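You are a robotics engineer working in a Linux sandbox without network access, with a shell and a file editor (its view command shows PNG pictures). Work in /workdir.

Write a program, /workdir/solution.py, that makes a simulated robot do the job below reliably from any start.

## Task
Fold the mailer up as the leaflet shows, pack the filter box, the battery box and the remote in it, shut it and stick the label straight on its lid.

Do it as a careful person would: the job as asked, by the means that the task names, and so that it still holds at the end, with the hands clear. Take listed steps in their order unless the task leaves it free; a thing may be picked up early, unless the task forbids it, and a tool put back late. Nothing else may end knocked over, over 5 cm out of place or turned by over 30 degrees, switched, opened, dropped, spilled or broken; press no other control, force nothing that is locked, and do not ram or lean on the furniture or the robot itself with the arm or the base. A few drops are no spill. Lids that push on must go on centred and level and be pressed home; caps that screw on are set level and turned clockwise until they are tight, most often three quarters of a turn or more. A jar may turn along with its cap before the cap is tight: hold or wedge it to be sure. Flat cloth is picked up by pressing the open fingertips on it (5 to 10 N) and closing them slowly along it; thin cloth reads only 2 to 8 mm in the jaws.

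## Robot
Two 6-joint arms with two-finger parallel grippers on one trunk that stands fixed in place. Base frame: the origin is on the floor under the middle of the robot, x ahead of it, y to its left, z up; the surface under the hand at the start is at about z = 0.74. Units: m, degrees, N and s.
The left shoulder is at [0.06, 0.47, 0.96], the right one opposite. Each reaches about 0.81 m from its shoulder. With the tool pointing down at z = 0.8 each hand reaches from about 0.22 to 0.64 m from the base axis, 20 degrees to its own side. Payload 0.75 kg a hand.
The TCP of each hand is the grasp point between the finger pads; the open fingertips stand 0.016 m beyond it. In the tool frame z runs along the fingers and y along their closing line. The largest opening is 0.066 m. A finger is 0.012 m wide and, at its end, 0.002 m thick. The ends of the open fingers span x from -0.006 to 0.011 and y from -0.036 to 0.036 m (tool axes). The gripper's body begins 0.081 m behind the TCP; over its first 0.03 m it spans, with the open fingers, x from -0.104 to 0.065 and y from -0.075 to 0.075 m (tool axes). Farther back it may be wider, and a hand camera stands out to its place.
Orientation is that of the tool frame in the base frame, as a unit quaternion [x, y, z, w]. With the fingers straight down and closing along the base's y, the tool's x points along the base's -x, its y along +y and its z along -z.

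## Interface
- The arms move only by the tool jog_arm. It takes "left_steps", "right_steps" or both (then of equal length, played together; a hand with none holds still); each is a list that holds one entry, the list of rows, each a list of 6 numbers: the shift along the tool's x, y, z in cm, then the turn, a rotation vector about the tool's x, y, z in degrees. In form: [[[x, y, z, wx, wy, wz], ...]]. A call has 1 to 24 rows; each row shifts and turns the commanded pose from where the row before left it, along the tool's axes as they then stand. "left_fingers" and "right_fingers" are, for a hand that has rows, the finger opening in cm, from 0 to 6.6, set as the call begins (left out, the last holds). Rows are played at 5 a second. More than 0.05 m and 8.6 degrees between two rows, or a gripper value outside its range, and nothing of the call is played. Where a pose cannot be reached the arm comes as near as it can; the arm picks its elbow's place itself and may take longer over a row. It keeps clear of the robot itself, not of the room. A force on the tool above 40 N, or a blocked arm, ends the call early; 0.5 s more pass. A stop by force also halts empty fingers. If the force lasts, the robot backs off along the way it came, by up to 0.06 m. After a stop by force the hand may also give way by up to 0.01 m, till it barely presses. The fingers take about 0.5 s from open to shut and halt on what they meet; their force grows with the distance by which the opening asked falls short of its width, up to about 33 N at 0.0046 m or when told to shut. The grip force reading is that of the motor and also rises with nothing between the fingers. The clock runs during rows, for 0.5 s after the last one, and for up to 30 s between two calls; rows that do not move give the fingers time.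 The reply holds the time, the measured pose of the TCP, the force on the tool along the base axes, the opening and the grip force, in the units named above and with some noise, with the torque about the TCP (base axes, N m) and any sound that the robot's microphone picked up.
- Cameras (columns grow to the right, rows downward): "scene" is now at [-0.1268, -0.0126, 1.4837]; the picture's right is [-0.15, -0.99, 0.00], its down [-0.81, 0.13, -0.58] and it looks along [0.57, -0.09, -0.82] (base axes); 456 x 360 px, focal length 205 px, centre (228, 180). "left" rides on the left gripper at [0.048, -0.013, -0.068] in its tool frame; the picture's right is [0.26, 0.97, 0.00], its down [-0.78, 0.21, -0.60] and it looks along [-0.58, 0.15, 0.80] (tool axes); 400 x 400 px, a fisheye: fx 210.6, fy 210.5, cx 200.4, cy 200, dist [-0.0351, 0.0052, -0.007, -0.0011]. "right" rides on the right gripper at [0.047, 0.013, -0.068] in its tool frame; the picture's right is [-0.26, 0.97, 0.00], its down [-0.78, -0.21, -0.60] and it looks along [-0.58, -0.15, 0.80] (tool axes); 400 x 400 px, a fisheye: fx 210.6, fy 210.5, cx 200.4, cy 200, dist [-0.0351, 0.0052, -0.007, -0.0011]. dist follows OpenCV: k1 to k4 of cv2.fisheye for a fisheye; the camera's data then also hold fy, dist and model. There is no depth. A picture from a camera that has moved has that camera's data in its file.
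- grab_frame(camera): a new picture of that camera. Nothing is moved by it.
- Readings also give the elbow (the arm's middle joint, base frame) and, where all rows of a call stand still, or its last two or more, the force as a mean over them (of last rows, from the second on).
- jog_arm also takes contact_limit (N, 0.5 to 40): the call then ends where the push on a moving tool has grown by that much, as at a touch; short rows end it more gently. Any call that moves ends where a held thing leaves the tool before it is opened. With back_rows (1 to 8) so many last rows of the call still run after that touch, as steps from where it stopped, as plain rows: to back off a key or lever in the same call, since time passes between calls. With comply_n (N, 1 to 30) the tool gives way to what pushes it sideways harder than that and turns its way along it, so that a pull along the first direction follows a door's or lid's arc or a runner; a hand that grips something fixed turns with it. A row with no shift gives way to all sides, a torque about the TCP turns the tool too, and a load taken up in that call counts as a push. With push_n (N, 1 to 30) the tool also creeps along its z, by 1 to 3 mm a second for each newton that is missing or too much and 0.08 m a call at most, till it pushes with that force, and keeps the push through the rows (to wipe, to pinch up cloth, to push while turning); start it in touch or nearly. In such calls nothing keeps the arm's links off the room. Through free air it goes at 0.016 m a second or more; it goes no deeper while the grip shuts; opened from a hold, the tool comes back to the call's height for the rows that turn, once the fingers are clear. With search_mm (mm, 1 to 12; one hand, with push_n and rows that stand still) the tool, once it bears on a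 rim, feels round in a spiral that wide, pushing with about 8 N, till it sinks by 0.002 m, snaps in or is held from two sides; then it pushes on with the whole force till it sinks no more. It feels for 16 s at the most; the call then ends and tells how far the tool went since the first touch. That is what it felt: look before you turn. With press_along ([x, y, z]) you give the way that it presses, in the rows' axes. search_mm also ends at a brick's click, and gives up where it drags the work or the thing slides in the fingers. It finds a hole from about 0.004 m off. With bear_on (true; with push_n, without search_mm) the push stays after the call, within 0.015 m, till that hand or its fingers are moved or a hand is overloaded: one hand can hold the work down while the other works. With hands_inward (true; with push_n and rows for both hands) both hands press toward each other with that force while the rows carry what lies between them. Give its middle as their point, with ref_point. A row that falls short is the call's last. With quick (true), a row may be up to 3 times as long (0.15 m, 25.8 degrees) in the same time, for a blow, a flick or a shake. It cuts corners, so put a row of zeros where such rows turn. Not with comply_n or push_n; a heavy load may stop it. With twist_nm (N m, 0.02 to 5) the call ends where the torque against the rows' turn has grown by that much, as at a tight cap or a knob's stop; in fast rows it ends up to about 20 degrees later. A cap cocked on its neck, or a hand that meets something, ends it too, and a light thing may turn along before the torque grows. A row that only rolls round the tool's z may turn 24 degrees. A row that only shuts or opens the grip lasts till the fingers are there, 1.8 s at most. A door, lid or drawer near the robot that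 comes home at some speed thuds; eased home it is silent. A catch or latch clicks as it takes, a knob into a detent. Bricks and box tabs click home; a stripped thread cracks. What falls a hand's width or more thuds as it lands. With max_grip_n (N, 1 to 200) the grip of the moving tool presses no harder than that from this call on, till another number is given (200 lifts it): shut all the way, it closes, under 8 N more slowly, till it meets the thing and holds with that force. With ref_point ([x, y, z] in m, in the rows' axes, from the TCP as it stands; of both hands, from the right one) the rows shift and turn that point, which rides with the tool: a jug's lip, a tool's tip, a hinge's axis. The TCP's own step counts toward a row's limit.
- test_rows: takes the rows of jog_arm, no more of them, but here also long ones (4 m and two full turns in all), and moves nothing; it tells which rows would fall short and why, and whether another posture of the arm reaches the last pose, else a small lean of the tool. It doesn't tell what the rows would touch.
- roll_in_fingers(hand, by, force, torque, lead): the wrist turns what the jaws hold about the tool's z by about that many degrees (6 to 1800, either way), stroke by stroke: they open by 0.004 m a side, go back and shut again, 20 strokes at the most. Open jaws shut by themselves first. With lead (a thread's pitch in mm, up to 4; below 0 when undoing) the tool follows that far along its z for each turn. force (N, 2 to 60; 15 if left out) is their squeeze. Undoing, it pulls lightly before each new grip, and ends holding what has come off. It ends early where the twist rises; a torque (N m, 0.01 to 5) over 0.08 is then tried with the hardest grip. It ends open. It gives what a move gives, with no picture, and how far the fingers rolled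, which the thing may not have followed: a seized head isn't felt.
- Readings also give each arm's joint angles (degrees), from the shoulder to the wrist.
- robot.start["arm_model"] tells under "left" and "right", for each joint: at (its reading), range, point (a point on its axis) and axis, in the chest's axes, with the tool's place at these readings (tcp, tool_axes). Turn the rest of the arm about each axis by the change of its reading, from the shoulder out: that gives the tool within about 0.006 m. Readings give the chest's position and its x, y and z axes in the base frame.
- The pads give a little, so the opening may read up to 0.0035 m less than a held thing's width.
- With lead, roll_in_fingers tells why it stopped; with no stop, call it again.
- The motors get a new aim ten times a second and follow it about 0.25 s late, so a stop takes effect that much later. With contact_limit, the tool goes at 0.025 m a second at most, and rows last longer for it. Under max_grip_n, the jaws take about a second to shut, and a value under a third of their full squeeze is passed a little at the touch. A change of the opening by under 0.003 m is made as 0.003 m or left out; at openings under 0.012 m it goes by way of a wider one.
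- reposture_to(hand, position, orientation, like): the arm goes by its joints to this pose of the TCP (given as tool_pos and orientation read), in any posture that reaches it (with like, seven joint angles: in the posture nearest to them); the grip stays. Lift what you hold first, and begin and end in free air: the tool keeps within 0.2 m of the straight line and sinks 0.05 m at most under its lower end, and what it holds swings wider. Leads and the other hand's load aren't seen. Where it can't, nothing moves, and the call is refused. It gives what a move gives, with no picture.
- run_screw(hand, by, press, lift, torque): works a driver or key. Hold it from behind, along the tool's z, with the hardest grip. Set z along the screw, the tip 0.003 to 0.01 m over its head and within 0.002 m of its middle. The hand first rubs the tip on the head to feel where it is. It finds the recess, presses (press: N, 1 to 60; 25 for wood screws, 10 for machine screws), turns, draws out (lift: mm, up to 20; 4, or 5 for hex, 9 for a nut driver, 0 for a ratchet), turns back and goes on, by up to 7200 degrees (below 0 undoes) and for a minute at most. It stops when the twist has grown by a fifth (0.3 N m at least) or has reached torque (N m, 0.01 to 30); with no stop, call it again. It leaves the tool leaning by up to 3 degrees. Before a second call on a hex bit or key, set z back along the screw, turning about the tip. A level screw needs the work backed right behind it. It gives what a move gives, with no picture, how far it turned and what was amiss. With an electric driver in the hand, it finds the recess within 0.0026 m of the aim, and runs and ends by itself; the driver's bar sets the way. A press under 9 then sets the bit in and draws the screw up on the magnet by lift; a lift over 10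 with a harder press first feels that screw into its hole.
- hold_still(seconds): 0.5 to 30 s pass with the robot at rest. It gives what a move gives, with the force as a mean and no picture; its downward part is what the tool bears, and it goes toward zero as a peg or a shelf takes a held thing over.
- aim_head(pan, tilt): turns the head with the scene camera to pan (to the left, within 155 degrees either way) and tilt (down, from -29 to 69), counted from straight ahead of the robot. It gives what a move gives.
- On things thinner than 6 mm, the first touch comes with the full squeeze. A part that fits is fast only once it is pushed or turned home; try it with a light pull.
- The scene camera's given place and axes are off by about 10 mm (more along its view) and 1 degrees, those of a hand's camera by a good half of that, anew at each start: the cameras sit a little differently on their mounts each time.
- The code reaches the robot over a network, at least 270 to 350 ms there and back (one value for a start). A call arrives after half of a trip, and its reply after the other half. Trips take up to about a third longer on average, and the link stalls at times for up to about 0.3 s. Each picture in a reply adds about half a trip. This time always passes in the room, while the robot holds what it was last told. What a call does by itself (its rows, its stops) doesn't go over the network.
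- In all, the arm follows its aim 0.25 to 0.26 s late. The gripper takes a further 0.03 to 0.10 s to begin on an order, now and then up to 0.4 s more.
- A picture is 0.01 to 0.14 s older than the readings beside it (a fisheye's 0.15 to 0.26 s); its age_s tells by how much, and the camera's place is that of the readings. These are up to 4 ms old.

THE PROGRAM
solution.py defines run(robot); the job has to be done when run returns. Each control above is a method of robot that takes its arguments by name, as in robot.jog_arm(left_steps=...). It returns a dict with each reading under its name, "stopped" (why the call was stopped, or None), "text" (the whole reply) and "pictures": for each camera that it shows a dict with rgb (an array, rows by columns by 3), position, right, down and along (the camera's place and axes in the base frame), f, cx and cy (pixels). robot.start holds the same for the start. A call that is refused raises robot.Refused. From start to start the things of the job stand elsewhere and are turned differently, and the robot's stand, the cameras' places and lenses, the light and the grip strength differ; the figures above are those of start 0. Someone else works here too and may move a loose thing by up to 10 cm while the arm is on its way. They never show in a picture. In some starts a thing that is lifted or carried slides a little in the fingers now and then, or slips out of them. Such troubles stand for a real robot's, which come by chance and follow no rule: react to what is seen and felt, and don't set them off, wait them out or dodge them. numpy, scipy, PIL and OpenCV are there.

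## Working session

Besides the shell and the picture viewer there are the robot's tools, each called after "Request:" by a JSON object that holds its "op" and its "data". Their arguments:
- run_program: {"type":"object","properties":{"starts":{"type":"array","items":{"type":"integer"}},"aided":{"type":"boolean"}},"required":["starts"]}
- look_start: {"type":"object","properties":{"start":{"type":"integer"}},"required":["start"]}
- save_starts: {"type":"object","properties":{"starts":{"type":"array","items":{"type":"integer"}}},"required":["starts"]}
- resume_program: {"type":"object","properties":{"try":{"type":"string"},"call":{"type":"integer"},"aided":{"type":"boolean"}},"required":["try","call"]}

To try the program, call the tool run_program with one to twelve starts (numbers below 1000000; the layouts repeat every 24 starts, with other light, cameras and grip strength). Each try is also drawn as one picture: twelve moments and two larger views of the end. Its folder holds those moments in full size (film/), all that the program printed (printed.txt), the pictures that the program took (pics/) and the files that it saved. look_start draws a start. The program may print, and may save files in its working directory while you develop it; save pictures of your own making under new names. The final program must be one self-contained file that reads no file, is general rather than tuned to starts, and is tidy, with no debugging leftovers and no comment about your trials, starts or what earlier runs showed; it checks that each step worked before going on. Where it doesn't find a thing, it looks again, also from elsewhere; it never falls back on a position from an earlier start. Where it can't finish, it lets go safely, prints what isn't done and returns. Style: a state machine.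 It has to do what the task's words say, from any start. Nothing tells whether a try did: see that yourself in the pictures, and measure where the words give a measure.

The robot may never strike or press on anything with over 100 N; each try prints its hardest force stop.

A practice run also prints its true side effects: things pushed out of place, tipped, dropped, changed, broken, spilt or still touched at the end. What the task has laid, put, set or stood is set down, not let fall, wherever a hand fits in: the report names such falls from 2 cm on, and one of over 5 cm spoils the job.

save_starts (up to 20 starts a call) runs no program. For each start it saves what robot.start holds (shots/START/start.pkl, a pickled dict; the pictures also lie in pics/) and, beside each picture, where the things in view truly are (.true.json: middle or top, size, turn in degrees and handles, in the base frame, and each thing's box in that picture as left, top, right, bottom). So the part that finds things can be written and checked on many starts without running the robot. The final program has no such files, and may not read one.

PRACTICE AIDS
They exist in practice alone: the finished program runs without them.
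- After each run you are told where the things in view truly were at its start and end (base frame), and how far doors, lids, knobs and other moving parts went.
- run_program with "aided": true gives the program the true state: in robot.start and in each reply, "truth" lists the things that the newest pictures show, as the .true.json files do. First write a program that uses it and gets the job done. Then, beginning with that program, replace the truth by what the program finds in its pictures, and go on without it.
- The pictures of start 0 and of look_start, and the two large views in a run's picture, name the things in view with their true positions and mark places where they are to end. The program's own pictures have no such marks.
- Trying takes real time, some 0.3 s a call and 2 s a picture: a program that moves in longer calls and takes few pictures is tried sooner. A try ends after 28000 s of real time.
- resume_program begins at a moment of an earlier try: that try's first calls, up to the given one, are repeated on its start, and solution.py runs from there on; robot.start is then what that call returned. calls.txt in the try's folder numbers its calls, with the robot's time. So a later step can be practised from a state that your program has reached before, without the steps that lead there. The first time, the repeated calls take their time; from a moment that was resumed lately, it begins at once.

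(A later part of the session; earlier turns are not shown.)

View /workdir/viz/a.png

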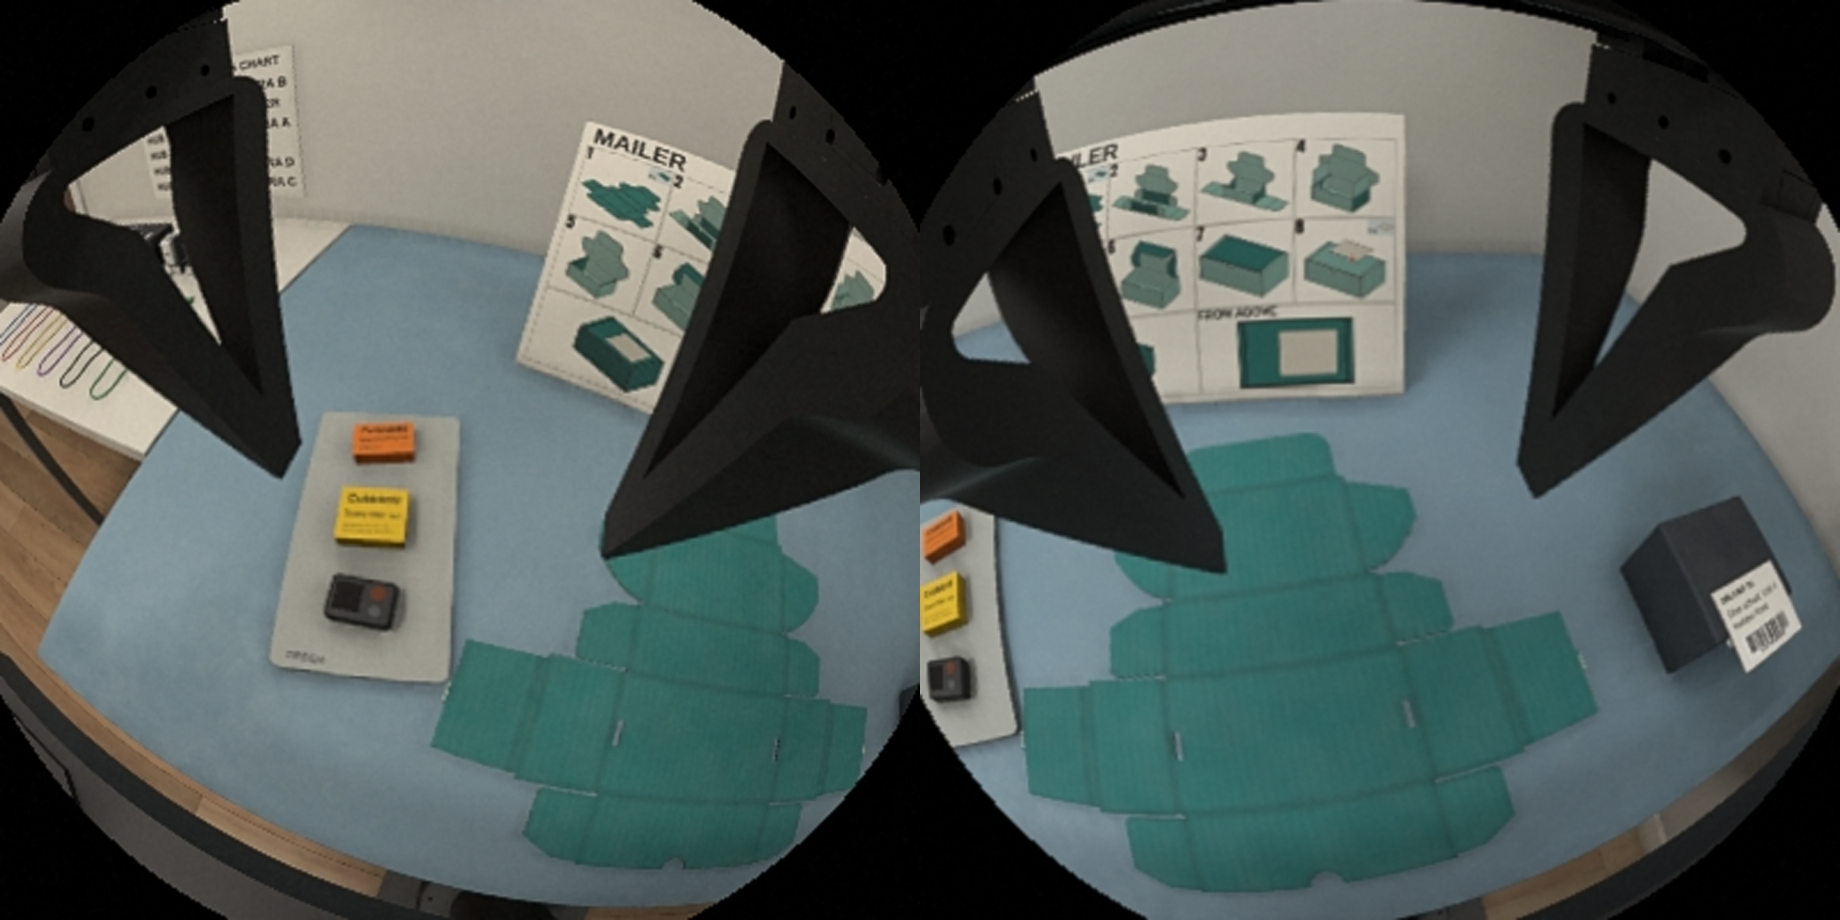

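```bash
cd /workdir; cat > solution.py <<'EOF'
import numpy as np, pickle, time, os, sys
from scipy.spatial.transform import Rotation as Rot

def pose(r,h): return np.array(r[h+'_tool_pos']), Rot.from_quat(r[h+'_orientation']).as_matrix()
DOWN=np.diag([-1.,1,-1])
def rz(a): return Rot.from_euler('z',a,degrees=True).as_matrix()
def ry(a): return Rot.from_euler('y',a,degrees=True).as_matrix()
def run(robot):
    print(os.getcwd(), sys.version)
    cmd={h:pose(robot.start,h) for h in ('left','right')}
    log=[]
    def go(h,p,R,f=None):
        p=np.array(p,float); p0,R0=cmd[h]
        rv=Rot.from_matrix(R0.T@R).as_rotvec()
        n=int(max(np.linalg.norm(p-p0)/0.03,np.degrees(np.linalg.norm(rv))/8))+1
        rows=[]
        for i in range(n):
            Ri=R0@Rot.from_rotvec(rv*i/n).as_matrix()
            rows.append([*(Ri.T@(p-p0)/n*100),*np.degrees(rv/n)])
        for k in range(0,n,24):
            kw={h+'_steps':[[list(map(float,x)) for x in rows[k:k+24]]]}
            if f is not None: kw[h+'_fingers']=f
            t=time.time(); r=robot.jog_arm(**kw)
        cmd[h]=(p,R)
        pm,Rm=pose(r,h)
        print('go',h,p,'err',np.round((pm-p)*1000,1),np.round(np.degrees(Rot.from_matrix(Rm@R.T).as_rotvec()),2),r['stopped'],list(r['pictures']),r['clock'],round(time.time()-t,2),r[h+'_joint angles'],r[h+'_wrist_force'])
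        return r
    def snap(c):
        t=time.time(); r=robot.grab_frame(camera=c); log.append(r); print('snap',len(log)-1,c,round(time.time()-t,2)); return r
    r=go('right',[0.50,0.0,1.0],ry(-25)@DOWN); print(r['text']); print(r.keys())
    r=snap('right'); print(r['text']); print(r.keys()); print(r.get('truth'))
    go('right',[0.64,0.06,0.93],ry(-35)@DOWN); snap('right')
    go('right',[0.64,-0.03,0.93],ry(-35)@DOWN); snap('right')
    go('right',[0.64,-0.10,0.93],ry(-35)@DOWN); snap('right')
    go('right',[0.30,0.0,1.0],ry(30)@DOWN); snap('right')
    go('right',[0.40,0.0,0.9],ry(30)@DOWN); snap('right')
    go('right',[0.30,-0.12,0.85],ry(20)@DOWN); snap('right')
    go('right',[0.30,-0.22,0.86],rz(-90)@ry(-20)@DOWN); snap('right')
    go('right',[0.30,-0.26,0.80],rz(-90)@ry(-30)@DOWN); snap('right')
    go('right',[0.30,-0.26,0.95],rz(-90)@ry(0)@DOWN,0); snap('right')
    go('right',[0.30,-0.5,1.05],DOWN,3.0); snap('right')
    snap('scene')
    pickle.dump(log,open('log.pkl','wb'))
EOF
```

```text
(no output)
```

Request:
{"op": "run_program", "data": {"starts": [5], "aided": true}}

```text
start 5: the program ran to its end; ended at 30 s after 23 calls; force stops 1, the hardest at 52 N; side effects: none; picture: runs/004_start5/film.png
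truly, at the start (base frame, m): mailer middle [0.349, -0.001, 0.742], turned -90.0 degrees; filter box middle [0.467, 0.324, 0.756], turned -74.0 degrees; mailer inside top [0.353, -0.001, 0.743], turned -90.0 degrees; battery box middle [0.544, 0.345, 0.757], turned -68.0 degrees; remote middle [0.393, 0.303, 0.757], turned -81.0 degrees; label middle [0.306, -0.354, 0.815], turned -90.0 degrees; mailer right outer wall middle [0.348, -0.121, 0.742], turned to -0.0 degrees (shut 90.0, open 0.0); mailer back wall middle [0.432, -0.001, 0.741], turned to 0.0 degrees (shut 90.0, open 0.0); mailer right back ear middle [0.43, -0.109, 0.741], turned to 0.0 degrees (shut 90.0, open 0.0); mailer front wall middle [0.266, 0.0, 0.742], turned to -0.0 degrees (shut 90.0, open 0.0); mailer right front ear middle [0.267, -0.108, 0.742], turned to -0.0 degrees (shut 90.0, open 0.0); mailer right wall top middle [0.348, -0.156, 0.742], turned to -0.0 degrees (shut 90.0, open 0.0); mailer right inner wall middle [0.348, -0.19, 0.742], turned to -0.0 degrees (shut 90.0, open 0.0); mailer left inner wall middle [0.349, 0.188, 0.741], turned to -0.0 degrees (shut 90.0, open 0.0); mailer left wall top middle [0.349, 0.154, 0.742], turned to -0.0 degrees (shut 90.0, open 0.0); mailer lid middle [0.513, -0.002, 0.741], turned to -0.0 degrees (shut 90.0, open 0.0)
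truly, at the end (base frame, m): mailer middle [0.349, -0.001, 0.742], turned -90.0 degrees; filter box middle [0.467, 0.324, 0.756], turned -74.0 degrees; mailer inside top [0.353, -0.001, 0.743], turned -90.0 degrees; battery box middle [0.544, 0.345, 0.757], turned -68.0 degrees; remote middle [0.393, 0.303, 0.757], turned -81.0 degrees; label middle [0.306, -0.354, 0.815], turned -90.0 degrees; mailer left inner wall middle [0.349, 0.188, 0.741], turned to -0.0 degrees (shut 90.0, open 0.0); mailer left wall top middle [0.349, 0.154, 0.742], turned to -0.0 degrees (shut 90.0, open 0.0); mailer left outer wall middle [0.349, 0.119, 0.742], turned to 0.0 degrees (shut 90.0, open 0.0); mailer left front ear middle [0.267, 0.107, 0.742], turned to -0.0 degrees (shut 90.0, open 0.0); order board middle [0.462, 0.322, 0.744], turned -75.0 degrees; mailer left back ear middle [0.431, 0.106, 0.741], turned to 0.0 degrees (shut 90.0, open 0.0); mailer left lid wing middle [0.513, 0.099, 0.741], turned to 0.0 degrees (shut 90.0, open 0.0); mailer front wall middle [0.266, 0.0, 0.742], turned to -0.0 degrees (shut 90.0, open 0.0); mailer back wall middle [0.432, -0.001, 0.741], turned to 0.0 degrees (shut 90.0, open 0.0); mailer lid middle [0.513, -0.002, 0.741], turned to -0.0 degrees (shut 90.0, open 0.0)
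truly, parts that move: mailer right outer wall turns from 90 (shut) to 0 (open) degrees: -0 at the start, -0 to -0 on the way, -0 at the end; mailer back wall turns from 90 (shut) to 0 (open) degrees: 0 at the start, 0 to 0 on the way, 0 at the end; mailer right back ear turns from 90 (shut) to 0 (open) degrees: 0 at the start, 0 to 0 on the way, 0 at the end; mailer front wall turns from 90 (shut) to 0 (open) degrees: -0 at the start, -0 to -0 on the way, -0 at the end; mailer right front ear turns from 90 (shut) to 0 (open) degrees: -0 at the start, -0 to -0 on the way, -0 at the end; mailer right wall top turns from 90 (shut) to 0 (open) degrees: -0 at the start, -0 to -0 on the way, -0 at the end; mailer right inner wall turns from 90 (shut) to 0 (open) degrees: -0 at the start, -0 to -0 on the way, -0 at the end; mailer left inner wall turns from 90 (shut) to 0 (open) degrees: -0 at the start, -0 to -0 on the way, -0 at the end
 'shut_open': [90.0, 0.0]}, {'name': 'mailer tuck flap', 'centre': [0.591, -0.002, 0.741], 'handles': [[0.611, -0.002, 0.741]], 'moves': 'turns', 'axis': [0.0, -1.0, 0.0], 'pivot': [0.563, -0.002, 0.741], 'now': -0.0, 'shut_open': [90.0, 0.0]}, {'name': 'mailer right wall top', 'centre': [0.348, -0.156, 0.742], 'moves': 'turns', 'axis': [-1.0, 0.0, 0.0], 'pivot': [0.348, -0.152, 0.742], 'now': -0.0, 'shut_open': [90.0, 0.0]}, {'name': 'mailer left outer wall', 'centre': [0.349, 0.119, 0.742], 'moves': 'turns', 'axis': [1.0, 0.0, 0.0], 'pivot': [0.349, 0.088, 0.742], 'now': 0.0, 'shut_open': [90.0, 0.0]}]
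go right [0.64 0.06 0.93] err [-204.1  -78.9   77.7] [ 0.26 20.41  0.32] None [] 3.4 0.81 [54.1, 53.6, 0.0, 14.7, -11.8, 102.5, 50.3] [-6.5, -7.8, 0.3]
snap 1 right 0.56
go right [ 0.64 -0.03  0.93] err [-200.4  -76.1   64.1] [-0.8  21.33 -0.13] None [] 5.7 1.17 [47.8, 28.3, 0.0, 63.1, -10.7, 80.0, 48.7] [14.2, 16.7, 4.4]
snap 2 right 0.6
go right [ 0.64 -0.1   0.93] err [-202.   -77.6   64. ] [-0.69 21.67 -0.1 ] None [] 7.7 0.99 [41.6, 17.4, 0.0, 80.2, -9.7, 73.0, 43.5] [13.4, 12.6, 2.7]
snap 3 right 0.55
go right [0.3 0.  1. ] err [-102.9 -100.4  156.1] [ 0.58  7.92 -0.51] None [] 11.3 1.93 [54.7, 21.6, 0.0, 49.6, 38.7, 125.5, 73.4] [-7.1, -8.6, -6.2]
snap 4 right 0.67
go right [0.4 0.  0.9] err [-121.4  -99.   147.6] [ 0.66  8.28 -0.18] None [] 13.8 1.2 [47.1, 30.5, 0.0, 56.5, 31.3, 117.0, 55.6] [-4.7, -4.6, 2.1]
snap 5 right 0.58
go right [ 0.3  -0.12  0.85] err [-124.9  -95.8  153.7] [-0.19  9.18 -0.43] None [] 16.5 1.37 [50.1, -3.0, 0.0, 109.4, 22.0, 93.1, 47.8] [8.0, 8.8, 1.6]
snap 6 right 0.62
go right [ 0.3  -0.22  0.86] err [-124.7  -95.5  153.7] [ 0.65  8.64 -0.04] None [] 20.5 2.14 [56.9, -16.9, 0.0, 119.2, -3.5, 98.4, 145.5] [6.5, 7.3, 0.6]
snap 7 right 0.56
go right [ 0.3  -0.26  0.8 ] err [-133.5  -96.5  160.1] [ 1.92  8.18 -0.18] None [] 22.6 0.97 [57.6, -15.8, 0.0, 131.6, -8.4, 92.2, 147.4] [0.9, -0.5, 5.7]
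snap 8 right 0.6
go right [ 0.3  -0.26  0.95] err [-113.   -99.7  148.5] [-0.08  8.84 -0.16] None [] 25.1 1.21 [35.0, -31.0, 0.0, 111.8, 5.2, 106.5, 126.3] [0.9, 2.1, -6.5]
snap 9 right 0.55
go right [ 0.3  -0.5   1.05] err [-105.9  -68.3  143.6] [ 2.41  8.15 -5.39] stopped in row 12 (right hand): the force on the tool passed its limit at 52 N (the readings are from after the stop); the commanded pose is now the measured one [] 29.0 2.19 [-33.7, -25.2, 0.0, 88.5, -2.6, 124.8, -29.6] [0.2, 2.1, 7.3]
snap 10 right 0.65
snap 11 scene 0.56
```

```bash
cd /workdir; ls -R runs/004_start5 | head -70 | tr '\n' ' '; cut -c1-600 runs/004_start5/printed.txt | head -60; cut -c1-250 runs/004_start5/calls.txt | head -5
```

```text
runs/004_start5: calls.txt film film.png log.pkl pics printed.txt solution.py  runs/004_start5/film: 00_0s.png 01_6s.png 02_6s.png 03_11s.png 04_16s.png 05_16s.png 06_23s.png 07_23s.png 08_29s.png 09_30s.png 10_30s.png 11_30s.png  runs/004_start5/pics: 000_left.json 000_left.png 000_right.json 000_right.png 000_scene.json 000_scene.png 002_right.json 002_right.png 004_right.json 004_right.png 007_right.json 007_right.png 009_right.json 009_right.png 012_right.json 012_right.png 014_right.json 014_right.png 017_right.json 017_right.png 019_right.json 019_right.png 022_right.json 022_right.png 024_right.json 024_right.png 027_right.json 027_right.png 028_scene.json 028_scene.png /workdir/runs/004_start5 3.13.15 (main, Aug  5 2026, 12:25:43) [GCC 15.3.0]
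go right [0.5 0.  1. ] err [-67.4 -20.7   3. ] [-0.83 11.56  0.05] None [] 1.8 1.08 [54.2, 54.9, 0.0, 12.8, -11.6, 104.6, 50.2] [-3.3, -2.9, -0.7]
clock: 1.8
left_tool_pos: [0.3464, 0.2349, 1.048]
left_orientation: [0.001, 1.0, 0.004, -0.004]
left_wrist_force: [2.9, -2.0, 3.1]
left_wrist_torque: [0.04, 0.16, -0.1]
left_finger_gap: 0.0659
left_finger_force: 0.0
left_joint angles: [39.5, 2.6, 0.0, 89.3, -0.1, 88.9, 39.3]
left_elbow: [0.116, 0.4241, 1.2571]
right_tool_pos: [0.4326, -0.0207, 1.003]
right_orientation: [-0.002, 0.993, -0.007, 0.117]
right_wrist_force: [-3.3, -2.9, -0.7]
right_wrist_torque: [-0.17, 0.26, -0.03]
right_finger_gap: 0.0659
right_finger_force: 0.1
right_joint angles: [54.2, 54.9, 0.0, 12.8, -11.6, 104.6, 50.2]
right_elbow: [0.2242, -0.2429, 1.0838]
right hand out of reach, approached as far as the arm can: row 4 (row 4: the arm is stretched; short by 0.015 m and 2.0 degrees)
right joints allow a turn about the tool's z of: [120.0, -220.0]
chest position: [0.0, -0.0001, 0.9599]
chest axes: [[1.0, 0.0, 0.0], [0.0, 1.0, 0.0], [0.0, 0.0, 1.0]]
head pan, tilt: [-1.8, 52.0]
dict_keys(['stopped', 'text', 'clock', 'left_tool_pos', 'left_orientation', 'left_wrist_force', 'left_wrist_torque', 'left_finger_gap', 'left_finger_force', 'left_joint angles', 'left_elbow', 'right_tool_pos', 'right_orientation', 'right_wrist_force', 'right_wrist_torque', 'right_finger_gap', 'right_finger_force', 'right_joint angles', 'right_elbow', 'right hand out of reach, approached as far as the arm can', "right joints allow a turn about the tool's z of", 'chest position', 'chest axes', 'head pan, tilt', 'truth', 'pictures'])
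snap 0 right 0.59
taken
dict_keys(['stopped', 'text', 'taken', 'truth', 'pictures'])
[{'name': 'mailer', 'centre': [0.349, -0.001, 0.742], 'size': [0.176, 0.103, 0.003], 'yaw': -90.0, 'tilt': 0, 'foot_top_z': [0.74, 0.743]}, {'name': 'filter box', 'centre': [0.467, 0.324, 0.756], 'size': [0.058, 0.05, 0.016], 'yaw': -74.0, 'tilt': 0, 'foot_top_z': [0.748, 0.765]}, {'name': 'mailer inside', 'top': [0.353, -0.001, 0.743], 'size': [0.132, 0.076], 'yaw': -90.0}, {'name': 'battery box', 'centre': [0.544, 0.345, 0.757], 'size': [0.056, 0.036, 0.017], 'yaw': -68.0, 'tilt': 0, 'foot_top_z': [0.748, 0.765]}, {'name': 'remote', 'centre': [0.393, 0.303, 0.757], 'size': [0.054, 0.038, 0.0
go right [0.64 0.06 0.93] err [-204.1  -78.9   77.7] [ 0.26 20.41  0.32] None [] 3.4 0.81 [54.1, 53.6, 0.0, 14.7, -11.8, 102.5, 50.3] [-6.5, -7.8, 0.3]
snap 1 right 0.56
go right [ 0.64 -0.03  0.93] err [-200.4  -76.1   64.1] [-0.8  21.33 -0.13] None [] 5.7 1.17 [47.8, 28.3, 0.0, 63.1, -10.7, 80.0, 48.7] [14.2, 16.7, 4.4]
snap 2 right 0.6
go right [ 0.64 -0.1   0.93] err [-202.   -77.6   64. ] [-0.69 21.67 -0.1 ] None [] 7.7 0.99 [41.6, 17.4, 0.0, 80.2, -9.7, 73.0, 43.5] [13.4, 12.6, 2.7]
snap 3 right 0.55
go right [0.3 0.  1. ] err [-102.9 -100.4  156.1] [ 0.58  7.92 -0.51] None [] 11.3 1.93 [54.7, 21.6, 0.0, 49.6, 38.7, 125.5, 73.4] [-7.1, -8.6, -6.2]
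snap 4 right 0.67
go right [0.4 0.  0.9] err [-121.4  -99.   147.6] [ 0.66  8.28 -0.18] None [] 13.8 1.2 [47.1, 30.5, 0.0, 56.5, 31.3, 117.0, 55.6] [-4.7, -4.6, 2.1]
snap 5 right 0.58
go right [ 0.3  -0.12  0.85] err [-124.9  -95.8  153.7] [-0.19  9.18 -0.43] None [] 16.5 1.37 [50.1, -3.0, 0.0, 109.4, 22.0, 93.1, 47.8] [8.0, 8.8, 1.6]
snap 6 right 0.62
go right [ 0.3  -0.22  0.86] err [-124.7  -95.5  153.7] [ 0.65  8.64 -0.04] None [] 20.5 2.14 [56.9, -16.9, 0.0, 119.2, -3.5, 98.4, 145.5] [6.5, 7.3, 0.6]
snap 7 right 0.56
go right [ 0.3  -0.26  0.8 ] err [-133.5  -96.5  160.1] [ 1.92  8.18 -0.18] None [] 22.6 0.97 [57.6, -15.8, 0.0, 131.6, -8.4, 92.2, 147.4] [0.9, -0.5, 5.7]
snap 8 right 0.6
go right [ 0.3  -0.26  0.95] err [-113.   -99.7  148.5] [-0.08  8.84 -0.16] None [] 25.1 1.21 [35.0, -31.0, 0.0, 111.8, 5.2, 106.5, 126.3] [0.9, 2.1, -6.5]
snap 9 right 0.55
go right [ 0.3  -0.5   1.05] err [-105.9  -68.3  143.6] [ 2.41  8.15 -5.39] stopped in row 12 (right hand): the force on the tool passed its limit at 52 N (the readings are from after the stop); the commanded pose is now the measured one [] 29.0 2.19 [-33.7, -25.2, 0.0, 88.5, -2.6, 124.8, -29.6] [0.2, 2.1, 7.3]
snap 10 right 0.65
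snap 11 scene 0.56
1 1.8 s jog_arm
2 2.1 s grab_frame
3 3.4 s jog_arm
4 3.7 s grab_frame
5 5.7 s jog_arm
```

View /workdir/runs/004_start5/film.png

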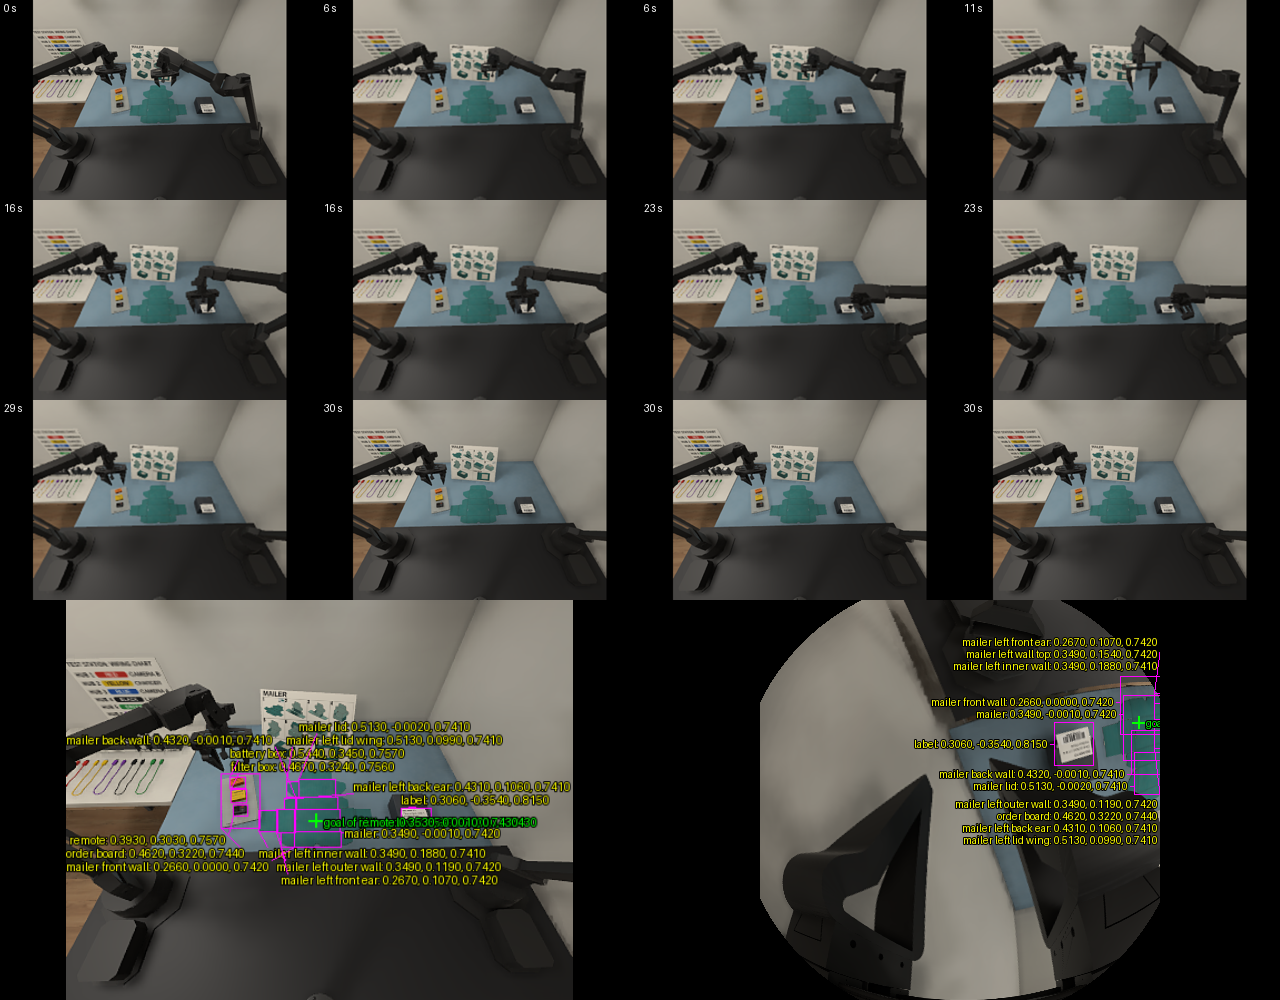

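```bash
cd /workdir; python3 -c "
import pickle,numpy as np,cv2
L=pickle.load(open('runs/004_start5/log.pkl','rb'))
im=np.hstack([cv2.resize(L[i]['pictures']['right']['rgb'][::-1,::-1,::-1],None,fx=2.3,fy=2.3,interpolation=cv2.INTER_CUBIC) for i in [1,8]])
cv2.imwrite('viz/a.png',im)
for s in [0,5,7]:
  d=pickle.load(open(f'shots/{s}/start.pkl','rb'))
  for h in ['left','right']:
    m=d['arm_model'][h]; P=np.array(m['point']); 
    print(d[h+'_tool_pos'],m['at'],[round(np.linalg.norm(P[b]-P[a]),4) for a,b in [(1,3),(3,5),(5,6)]],np.linalg.norm(P[5]-m['tcp']).round(4))
    el=lambda v: np.degrees(np.arctan2(v[2],np.hypot(v[0],v[1])))
    print('   ',el(P[3]-P[1])+m['at'][1], el(P[5]-P[3])+m['at'][1]+m['at'][3])
    from scipy.spatial.transform import Rotation as Rot
    R=Rot.from_quat(d[h+'_orientation']).as_matrix(); c=d['pictures'][h]
    print('   ',(R.T@(c['position']-d[h+'_tool_pos'])).round(4),(R.T@c['right']).round(3),(R.T@c['down']).round(3),(R.T@c['along']).round(3),c['f'],c['fy'],c['cx'],c['cy'],c['dist'])
"
```

```text
[0.349, 0.2309, 1.0746] [39.6, 3.45, 0.0, 83.07, 0.02, 94.05, 39.49] [np.float64(0.3059), np.float64(0.3001), np.float64(0.1047)] 0.1997
    78.77527988832638 89.99725406073122
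    [ 0.0473 -0.0125 -0.0677] [ 0.256  0.967 -0.001] [-0.777  0.205 -0.595] [-0.575  0.154  0.803] 210.6 210.5 200.4 200.0 [-0.0351  0.0052 -0.007  -0.0011]
[0.2879, -0.0317, 1.0451] [62.52, 30.03, 0.0, 49.45, 0.0, 101.28, 62.38] [np.float64(0.3058), np.float64(0.3), np.float64(0.1048)] 0.1997
    78.77180959005238 90.00434727399362
    [ 0.0466  0.0125 -0.0679] [-0.257  0.966 -0.001] [-0.776 -0.207 -0.596] [-0.577 -0.153  0.803] 210.6 210.5 200.4 200.0 [-0.0351  0.0052 -0.007  -0.0011]
[0.3463, 0.2348, 1.0481] [39.45, 2.56, 0.0, 89.21, -0.04, 88.87, 39.35] [np.float64(0.3058), np.float64(0.2999), np.float64(0.1048)] 0.1998
    78.77041857245962 90.01233290524404
    [ 0.0475 -0.0126 -0.0676] [ 0.255  0.967 -0.001] [-0.776  0.205 -0.597] [-0.577  0.153  0.802] 210.6 210.5 200.4 200.0 [-0.0351  0.0052 -0.007  -0.0011]
[0.351, -0.0467, 1.0158] [55.45, 34.6, 0.0, 47.29, 0.17, 98.95, 55.35] [np.float64(0.3058), np.float64(0.3), np.float64(0.1048)] 0.1998
    78.76799301424904 90.01566776956932
    [ 0.0473  0.0132 -0.0679] [-0.256  0.967  0.002] [-0.776 -0.205 -0.597] [-0.576 -0.154  0.802] 210.6 210.5 200.4 200.0 [-0.0351  0.0052 -0.007  -0.0011]
[0.3622, 0.209, 1.0399] [40.79, 8.33, 0.0, 83.31, 0.03, 89.13, 40.71] [np.float64(0.3058), np.float64(0.3), np.float64(0.1047)] 0.1997
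    78.7727876505654 89.9971112418353
    [ 0.0473 -0.0128 -0.0678] [0.256 0.967 0.001] [-0.776  0.206 -0.596] [-0.576  0.152  0.803] 210.6 210.5 200.4 200.0 [-0.0351  0.0052 -0.007  -0.0011]
[0.3504, -0.0487, 1.0165] [55.39, 34.11, 0.0, 48.02, 0.09, 98.82, 55.18] [np.float64(0.3059), np.float64(0.3), np.float64(0.1047)] 0.1997
    78.76443377029887 90.00525219662228
    [ 0.0471  0.0127 -0.0679] [-0.257  0.966  0.003] [-0.776 -0.205 -0.596] [-0.576 -0.155  0.803] 210.6 210.5 200.4 200.0 [-0.0351  0.0052 -0.007  -0.0011]
```

View /workdir/viz/a.png

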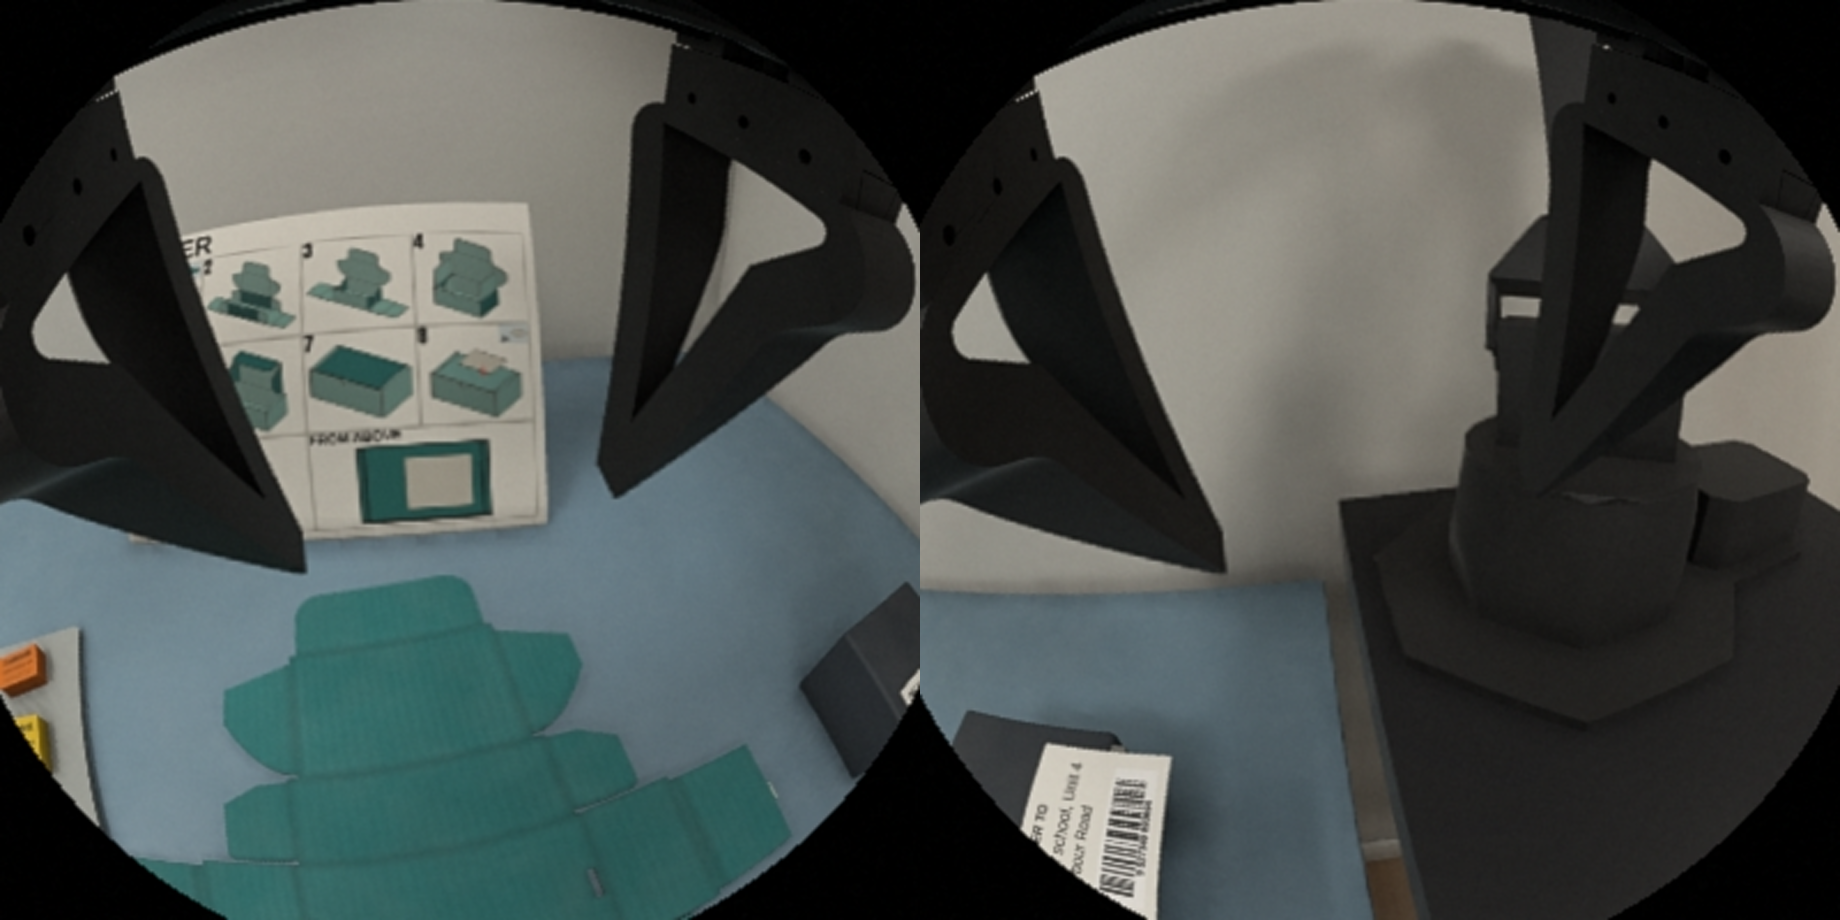

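```bash
cd /workdir; mkdir -p dev; cat > dev/kin.py <<'EOF'
import numpy as np
from scipy.spatial.transform import Rotation as Rot
np.set_printoptions(precision=3,suppress=True,linewidth=200)
HANDS=('left','right')
SIDE={'left':1,'right':-1}
DOWN=np.diag([-1.,1,-1])
def rx(a):
    c,s=np.cos(np.radians(a)),np.sin(np.radians(a)); return np.array([[1,0,0],[0,c,-s],[0,s,c]])
def ry(a):
    c,s=np.cos(np.radians(a)),np.sin(np.radians(a)); return np.array([[c,0,s],[0,1,0],[-s,0,c]])
def rz(a):
    c,s=np.cos(np.radians(a)),np.sin(np.radians(a)); return np.array([[c,-s,0],[s,c,0],[0,0,1]])
def unit(v):
    v=np.asarray(v,float); return v/np.linalg.norm(v)
def rotvec(R): return np.degrees(Rot.from_matrix(R).as_rotvec())
def turn(v): return Rot.from_rotvec(np.radians(v)).as_matrix()
UP,FORE,HAND=0.3058,0.3,0.1998
R0=np.array([[0,0,1.],[0,1,0],[-1,0,0]])
LO=np.array([-175,-104,2,-175,-105,-175]); HI=np.array([175,70,178,175,126,175])
def shoulder(h): return np.array([0.06,0.47*SIDE[h],0.96])
def fk(h,q):
    s=-SIDE[h]
    A=rz(s*q[0]); e=shoulder(h)+A@ry(q[1]-78.77)@[UP,0,0]; B=A@ry(q[1]+q[2]-90); w=e+B@[FORE,0,0]
    R=B@rx(s*q[3])@ry(q[4])@rx(s*q[5])@R0
    return w+R[:,2]*HAND,R,e,w
def ik(h,p,R,flip=False):
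    s=-SIDE[h]; d=np.asarray(p)-R[:,2]*HAND-shoulder(h)
    a=np.degrees(np.arctan2(d[1],d[0])); D=np.linalg.norm(d)
    if D>UP+FORE: return None
    el=np.degrees(np.arcsin(d[2]/D))
    e1=el+np.degrees(np.arccos((UP**2+D*D-FORE**2)/(2*UP*D))); e2=el-np.degrees(np.arccos((FORE**2+D*D-UP**2)/(2*FORE*D)))
    q2=78.77-e1; q3=90-q2-e2
    M=(rz(a)@ry(-e2)).T@R@R0.T
    sg=-1 if flip else 1
    q5=sg*np.degrees(np.arccos(np.clip(M[0,0],-1,1)))
    q4=np.degrees(np.arctan2(sg*M[1,0],-sg*M[2,0])); q6=np.degrees(np.arctan2(sg*M[0,1],sg*M[0,2]))
    return np.array([s*a,q2,q3,s*q4,q5,s*q6])
def frame(z,x):
    z=unit(z); x=np.asarray(x,float); x=unit(x-z*(x@z)); return np.column_stack([x,np.cross(z,x),z])
EOF
cat > dev/bot.py <<'EOF'
from kin import *
import pickle,time
class Bot:
    def __init__(s,robot):
        s.r=robot; s.last=robot.start
        if 'left_tool_pos' not in s.last: s.last=robot.hold_still(seconds=0.5)
        s.cmd={h:s.pose(h) for h in HANDS}; s.log=[]; s.truth={}
    def pose(s,h): return np.array(s.last[h+'_tool_pos']),Rot.from_quat(s.last[h+'_orientation']).as_matrix()
    def q(s,h): return np.delete(s.last[h+'_joint angles'],2)
    def line(s,a,b,step=0.03,ang=8,n=None):
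        rv=rotvec(a[1].T@b[1]); d=np.asarray(b[0])-a[0]
        n=n or int(max(np.linalg.norm(d)/step,np.linalg.norm(rv)/ang))+1
        return [(a[0]+d*i/n,a[1]@turn(rv*i/n)) for i in range(1,n+1)]
    def play(s,paths,fingers={},quiet=False,**kw):
        n=max(len(p) for p in paths.values())
        paths={h:list(p)+[p[-1]]*(n-len(p)) for h,p in paths.items()}
        for h,p in paths.items():
            for x in p:
                if ik(h,*x) is None: raise Exception(f'unreachable {h} {x[0]}')
        for k in range(0,n,24):
            a=dict(kw)
            for h,p in paths.items():
                rows=[]; c=s.cmd[h]
                for x in p[k:k+24]:
                    rows.append([float(v) for v in [*(c[1].T@(x[0]-c[0])*100),*rotvec(c[1].T@x[1])]]); c=x
                s.cmd[h]=c; a[h+'_steps']=[rows]
                if h in fingers and fingers[h] is not None: a[h+'_fingers']=fingers[h]
            r=s.last=s.r.jog_arm(**a)
            extra=[l for l in r['text'].split('\n') if not l.startswith(('clock','left_','right_','chest','head','left joints','right joints'))]
            if extra: print('   !',extra)
            if r['stopped'] or 'out of reach' in r['text']:
                for h in paths: s.cmd[h]=s.pose(h)
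                break
        if not quiet:
            for h in paths: s.report(h)
        return r
    def report(s,h):
        pm,Rm=s.pose(h); p,R=s.cmd[h]; r=s.last
        print(f"t{r['clock']} {h[0]} at",(pm*1000).round(1),'err',((pm-p)*1000).round(1),rotvec(Rm@R.T).round(1),'q',s.q(h).round(0),'F',r[h+'_wrist_force'],'gap',r[h+'_finger_gap'])
    def go(s,h,p,R=None,f=None,step=0.03,still=0,**kw):
        R=s.cmd[h][1] if R is None else R
        path=s.line(s.cmd[h],(np.array(p,float),R),step)
        return s.play({h:path+[path[-1]]*still},{h:f},**kw)
    def snap(s,c,tag=''):
        r=s.r.grab_frame(camera=c); pic=dict(r['pictures'][c]); pic['cam']=c; pic['tag']=tag
        pic['state']={k:v for k,v in s.last.items() if k not in('pictures','truth','text','arm_model')}
        pic['truth']={t['name']:t for t in r.get('truth',[])}; s.truth.update(pic['truth'])
        s.log.append(pic); return pic
    def save(s): pickle.dump(s.log,open('log.pkl','wb'))
EOF
cat > dev/show.py <<'EOF'
import sys,pickle,glob,numpy as np,cv2
# usage: show.py run idx,idx,... cols scale
run=sys.argv[1]
d=sorted(glob.glob('/workdir/runs/*'))[-1] if run=='-' else glob.glob(f'/workdir/runs/{int(run):03d}_*')[0]
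L=pickle.load(open(d+'/log.pkl','rb'))
idx=range(len(L)) if sys.argv[2]=='all' else eval('['+sys.argv[2]+']')
cols=int(sys.argv[3]); sc=float(sys.argv[4]); S=int(400*sc)
ims=[]
for i in idx:
    p=L[i]; im=p['rgb'][...,::-1]
    if p['cam']!='scene': im=im[::-1,::-1]
    else: im=im[80:280,128:328]
    im=cv2.resize(np.ascontiguousarray(im),(S,S),interpolation=cv2.INTER_CUBIC)
    im=(255*(im/255.)**0.75).astype(np.uint8)
    cv2.putText(im,f"{i} {p['cam'][0]} {p['tag']}",(5,18),0,0.55,(0,0,255),2); ims.append(im)
while len(ims)%cols: ims.append(ims[0]*0)
cv2.imwrite('/workdir/viz/a.png',np.vstack([np.hstack(ims[i:i+cols]) for i in range(0,len(ims),cols)]))
EOF
cat > solution.py <<'EOF'
import sys; sys.path.insert(0,'/workdir/dev')
from bot import *
def run(robot):
    b=Bot(robot); h='right'
    try:
        b.go(h,[0.40,-0.1,0.98],frame([0.7,0.5,-0.6],[0,0,-1])); b.snap(h)
        b.go(h,[0.60,0.0,0.90],frame([0.7,0.4,-0.55],[0,0,-1])); b.snap(h)
        b.go(h,[0.66,-0.03,0.88],frame([0.7,0.3,-0.5],[0,0,-1])); b.snap(h)
        b.go(h,[0.69,-0.08,0.92],frame([0.7,0.3,-0.5],[0,0,-1])); b.snap(h)
        b.go(h,[0.45,-0.2,0.92],frame([0.7,0.3,-0.7],[0,0,-1]))
        b.go(h,[0.36,-0.35,0.88],ry(20)@DOWN); b.snap(h)
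        b.go(h,[0.31,-0.25,0.86],rz(-90)@ry(-20)@DOWN); b.snap(h)
        b.go(h,[0.29,-0.27,0.775],rz(-90)@ry(-30)@DOWN); b.snap(h)
        b.go(h,[0.30,-0.26,0.95],rz(-90)@DOWN,0); b.snap(h)
        b.go(h,[0.30,-0.30,1.0],DOWN,3); b.snap(h)
        h='left'
        b.go(h,[0.40,0.15,0.98],frame([0.7,-0.5,-0.6],[0,0,-1])); b.snap(h)
        b.go(h,[0.66,0.1,0.89],frame([0.7,-0.15,-0.5],[0,0,-1])); b.snap(h)
        b.go(h,[0.70,0.1,0.94],frame([0.7,-0.15,-0.5],[0,0,-1])); b.snap(h)
    finally: b.save()
EOF
```

```text
(no output)
```

Request:
{"op": "run_program", "data": {"starts": [5], "aided": true}}

```text
start 5: the program ran to its end; ended at 39 s after 25 calls; force stops 0; side effects: none; picture: runs/005_start5/film.png
truly, at the start (base frame, m): mailer middle [0.349, -0.001, 0.742], turned -90.0 degrees; filter box middle [0.467, 0.324, 0.756], turned -74.0 degrees; mailer inside top [0.353, -0.001, 0.743], turned -90.0 degrees; battery box middle [0.544, 0.345, 0.757], turned -68.0 degrees; remote middle [0.393, 0.303, 0.757], turned -81.0 degrees; label middle [0.306, -0.354, 0.815], turned -90.0 degrees; mailer right outer wall middle [0.348, -0.121, 0.742], turned to -0.0 degrees (shut 90.0, open 0.0); mailer back wall middle [0.432, -0.001, 0.741], turned to 0.0 degrees (shut 90.0, open 0.0); mailer right back ear middle [0.43, -0.109, 0.741], turned to 0.0 degrees (shut 90.0, open 0.0); mailer front wall middle [0.266, 0.0, 0.742], turned to -0.0 degrees (shut 90.0, open 0.0); mailer right front ear middle [0.267, -0.108, 0.742], turned to -0.0 degrees (shut 90.0, open 0.0); mailer right wall top middle [0.348, -0.156, 0.742], turned to -0.0 degrees (shut 90.0, open 0.0); mailer right inner wall middle [0.348, -0.19, 0.742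], turned to -0.0 degrees (shut 90.0, open 0.0); mailer left inner wall middle [0.349, 0.188, 0.741], turned to -0.0 degrees (shut 90.0, open 0.0); mailer left wall top middle [0.349, 0.154, 0.742], turned to -0.0 degrees (shut 90.0, open 0.0); mailer lid middle [0.513, -0.002, 0.741], turned to -0.0 degrees (shut 90.0, open 0.0)
truly, at the end (base frame, m): mailer middle [0.349, -0.001, 0.742], turned -90.0 degrees; filter box middle [0.467, 0.324, 0.756], turned -74.0 degrees; mailer inside top [0.353, -0.001, 0.743], turned -90.0 degrees; battery box middle [0.544, 0.345, 0.757], turned -68.0 degrees; remote middle [0.393, 0.303, 0.757], turned -81.0 degrees; label middle [0.306, -0.354, 0.815], turned -90.0 degrees; mailer leaflet middle [0.779, 0.034, 0.873], turned -98.0 degrees; label feeder middle [0.354, -0.354, 0.777], turned -90.0 degrees; mailer tuck flap middle [0.591, -0.002, 0.741], turned to -0.0 degrees (shut 90.0, open 0.0); mailer left lid wing middle [0.513, 0.099, 0.741], turned to 0.0 degrees (shut 90.0, open 0.0); mailer right inner wall middle [0.348, -0.19, 0.742], turned to -0.0 degrees (shut 90.0, open 0.0); mailer lid middle [0.513, -0.002, 0.741], turned to -0.0 degrees (shut 90.0, open 0.0); mailer right wall top middle [0.348, -0.156, 0.742], turned to -0.0 degrees (shut 90.0, open 0.0); mailer right outer wall middle [0.348, -0.121, 0.742], turned to -0.0 degrees (shut 90.0, open 0.0); mailer right front ear middle [0.267, -0.108, 0.742], turned to -0.0 degrees (shut 90.0, open 0.0); mailer left back ear middle [0.431, 0.106, 0.741], turned to 0.0 degrees (shut 90.0, open 0.0)
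truly, parts that move: mailer right outer wall turns from 90 (shut) to 0 (open) degrees: -0 at the start, -0 to -0 on the way, -0 at the end; mailer back wall turns from 90 (shut) to 0 (open) degrees: 0 at the start, 0 to 0 on the way, 0 at the end; mailer right back ear turns from 90 (shut) to 0 (open) degrees: 0 at the start, 0 to 0 on the way, 0 at the end; mailer front wall turns from 90 (shut) to 0 (open) degrees: -0 at the start, -0 to -0 on the way, -0 at the end; mailer right front ear turns from 90 (shut) to 0 (open) degrees: -0 at the start, -0 to -0 on the way, -0 at the end; mailer right wall top turns from 90 (shut) to 0 (open) degrees: -0 at the start, -0 to -0 on the way, -0 at the end; mailer right inner wall turns from 90 (shut) to 0 (open) degrees: -0 at the start, -0 to -0 on the way, -0 at the end; mailer left inner wall turns from 90 (shut) to 0 (open) degrees: -0 at the start, -0 to -0 on the way, -0 at the end
t2.6 r at [400.  -98.2 973.1] err [ 0.   1.8 -6.9] [-0.5  0.9 -0.4] q [ 53.   7. 116. -72.  15.  82.] F [6.7, 12.0, -3.9] gap 0.0659
t5.6 r at [597.2   0.3 905.3] err [-2.8  0.3  5.3] [0.1 0.  0.3] q [ 44.  50.  58. -35.  21.  41.] F [-13.9, -15.3, 2.8] gap 0.0659
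t7.7 r at [658.2 -28.6 884.5] err [-1.8  1.4  4.5] [0.3 0.2 0.2] q [ 40.  60.  43. -33.  26.  40.] F [-18.0, -17.0, 4.1] gap 0.0659
t9.7 r at [688.2 -79.6 894.4] err [ -1.8   0.4 -25.6] [-0.6  1.9  0. ] q [ 34.  58.  44. -21.  26.  25.] F [22.0, 17.8, -5.5] gap 0.0659
t13.1 r at [ 451.8 -200.1  914. ] err [ 1.8 -0.1 -6. ] [-0.1  0.5 -0.3] q [ 40.   9. 122. -73.  12.  84.] F [9.3, 7.9, -6.6] gap 0.0659
t16.0 r at [ 359.4 -348.4  883.9] err [-0.6  1.6  3.9] [ 1.  -0.7 -0.1] q [ 18.  14. 108.   7.  75.  15.] F [-11.4, -2.4, -0.4] gap 0.0659
t20.1 r at [ 310.5 -251.2  864.1] err [ 0.5 -1.2  4.1] [ 1.  -0.4 -0. ] q [ 49.  16. 111. -14.  68. 146.] F [-7.9, -9.3, 1.4] gap 0.0659
t22.1 r at [ 293.7 -267.2  783.1] err [3.7 2.8 8.1] [ 1.  -0.4 -0.3] q [ 52.  28. 114. -20.  63. 156.] F [-0.2, -0.9, 3.7] gap 0.0659
t24.9 r at [ 298.6 -261.7  945. ] err [-1.4 -1.7 -5. ] [-0.6  0.6  0.2] q [ 41.  -3. 116.   0.  68. 131.] F [2.0, 2.9, -6.9] gap 0.0
t28.7 r at [ 298.6 -300.8  995.5] err [-1.4 -0.8 -4.5] [-0.2  0.9 -0.3] q [ 35. -10. 114.   0.  77.  35.] F [0.9, 2.1, -7.6] gap 0.03
t32.2 l at [402.  150.7 989. ] err [2.  0.7 9. ] [-0.6 -0.6  0.7] q [ 47.  -2. 124. -78.  10.  85.] F [-0.8, -2.0, 3.9] gap 0.0659
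t35.8 l at [658.7  99.  890. ] err [-1.3 -1.   0. ] [-0.2  0.4 -0.4] q [ 37.  51.  59. -49.  27.  60.] F [-18.6, 15.8, 2.6] gap 0.0659
t38.2 l at [698.4  98.6 941.3] err [-1.6 -1.4  1.3] [ 0.   0.3 -0.3] q [ 35.  58.  34. -30.  39.  38.] F [-28.2, 19.9, -1.0] gap 0.0659
```

```bash
cd /workdir; python3 dev/show.py - 1,2,3,10,11,6 3 1.6
```

```text
(no output)
```

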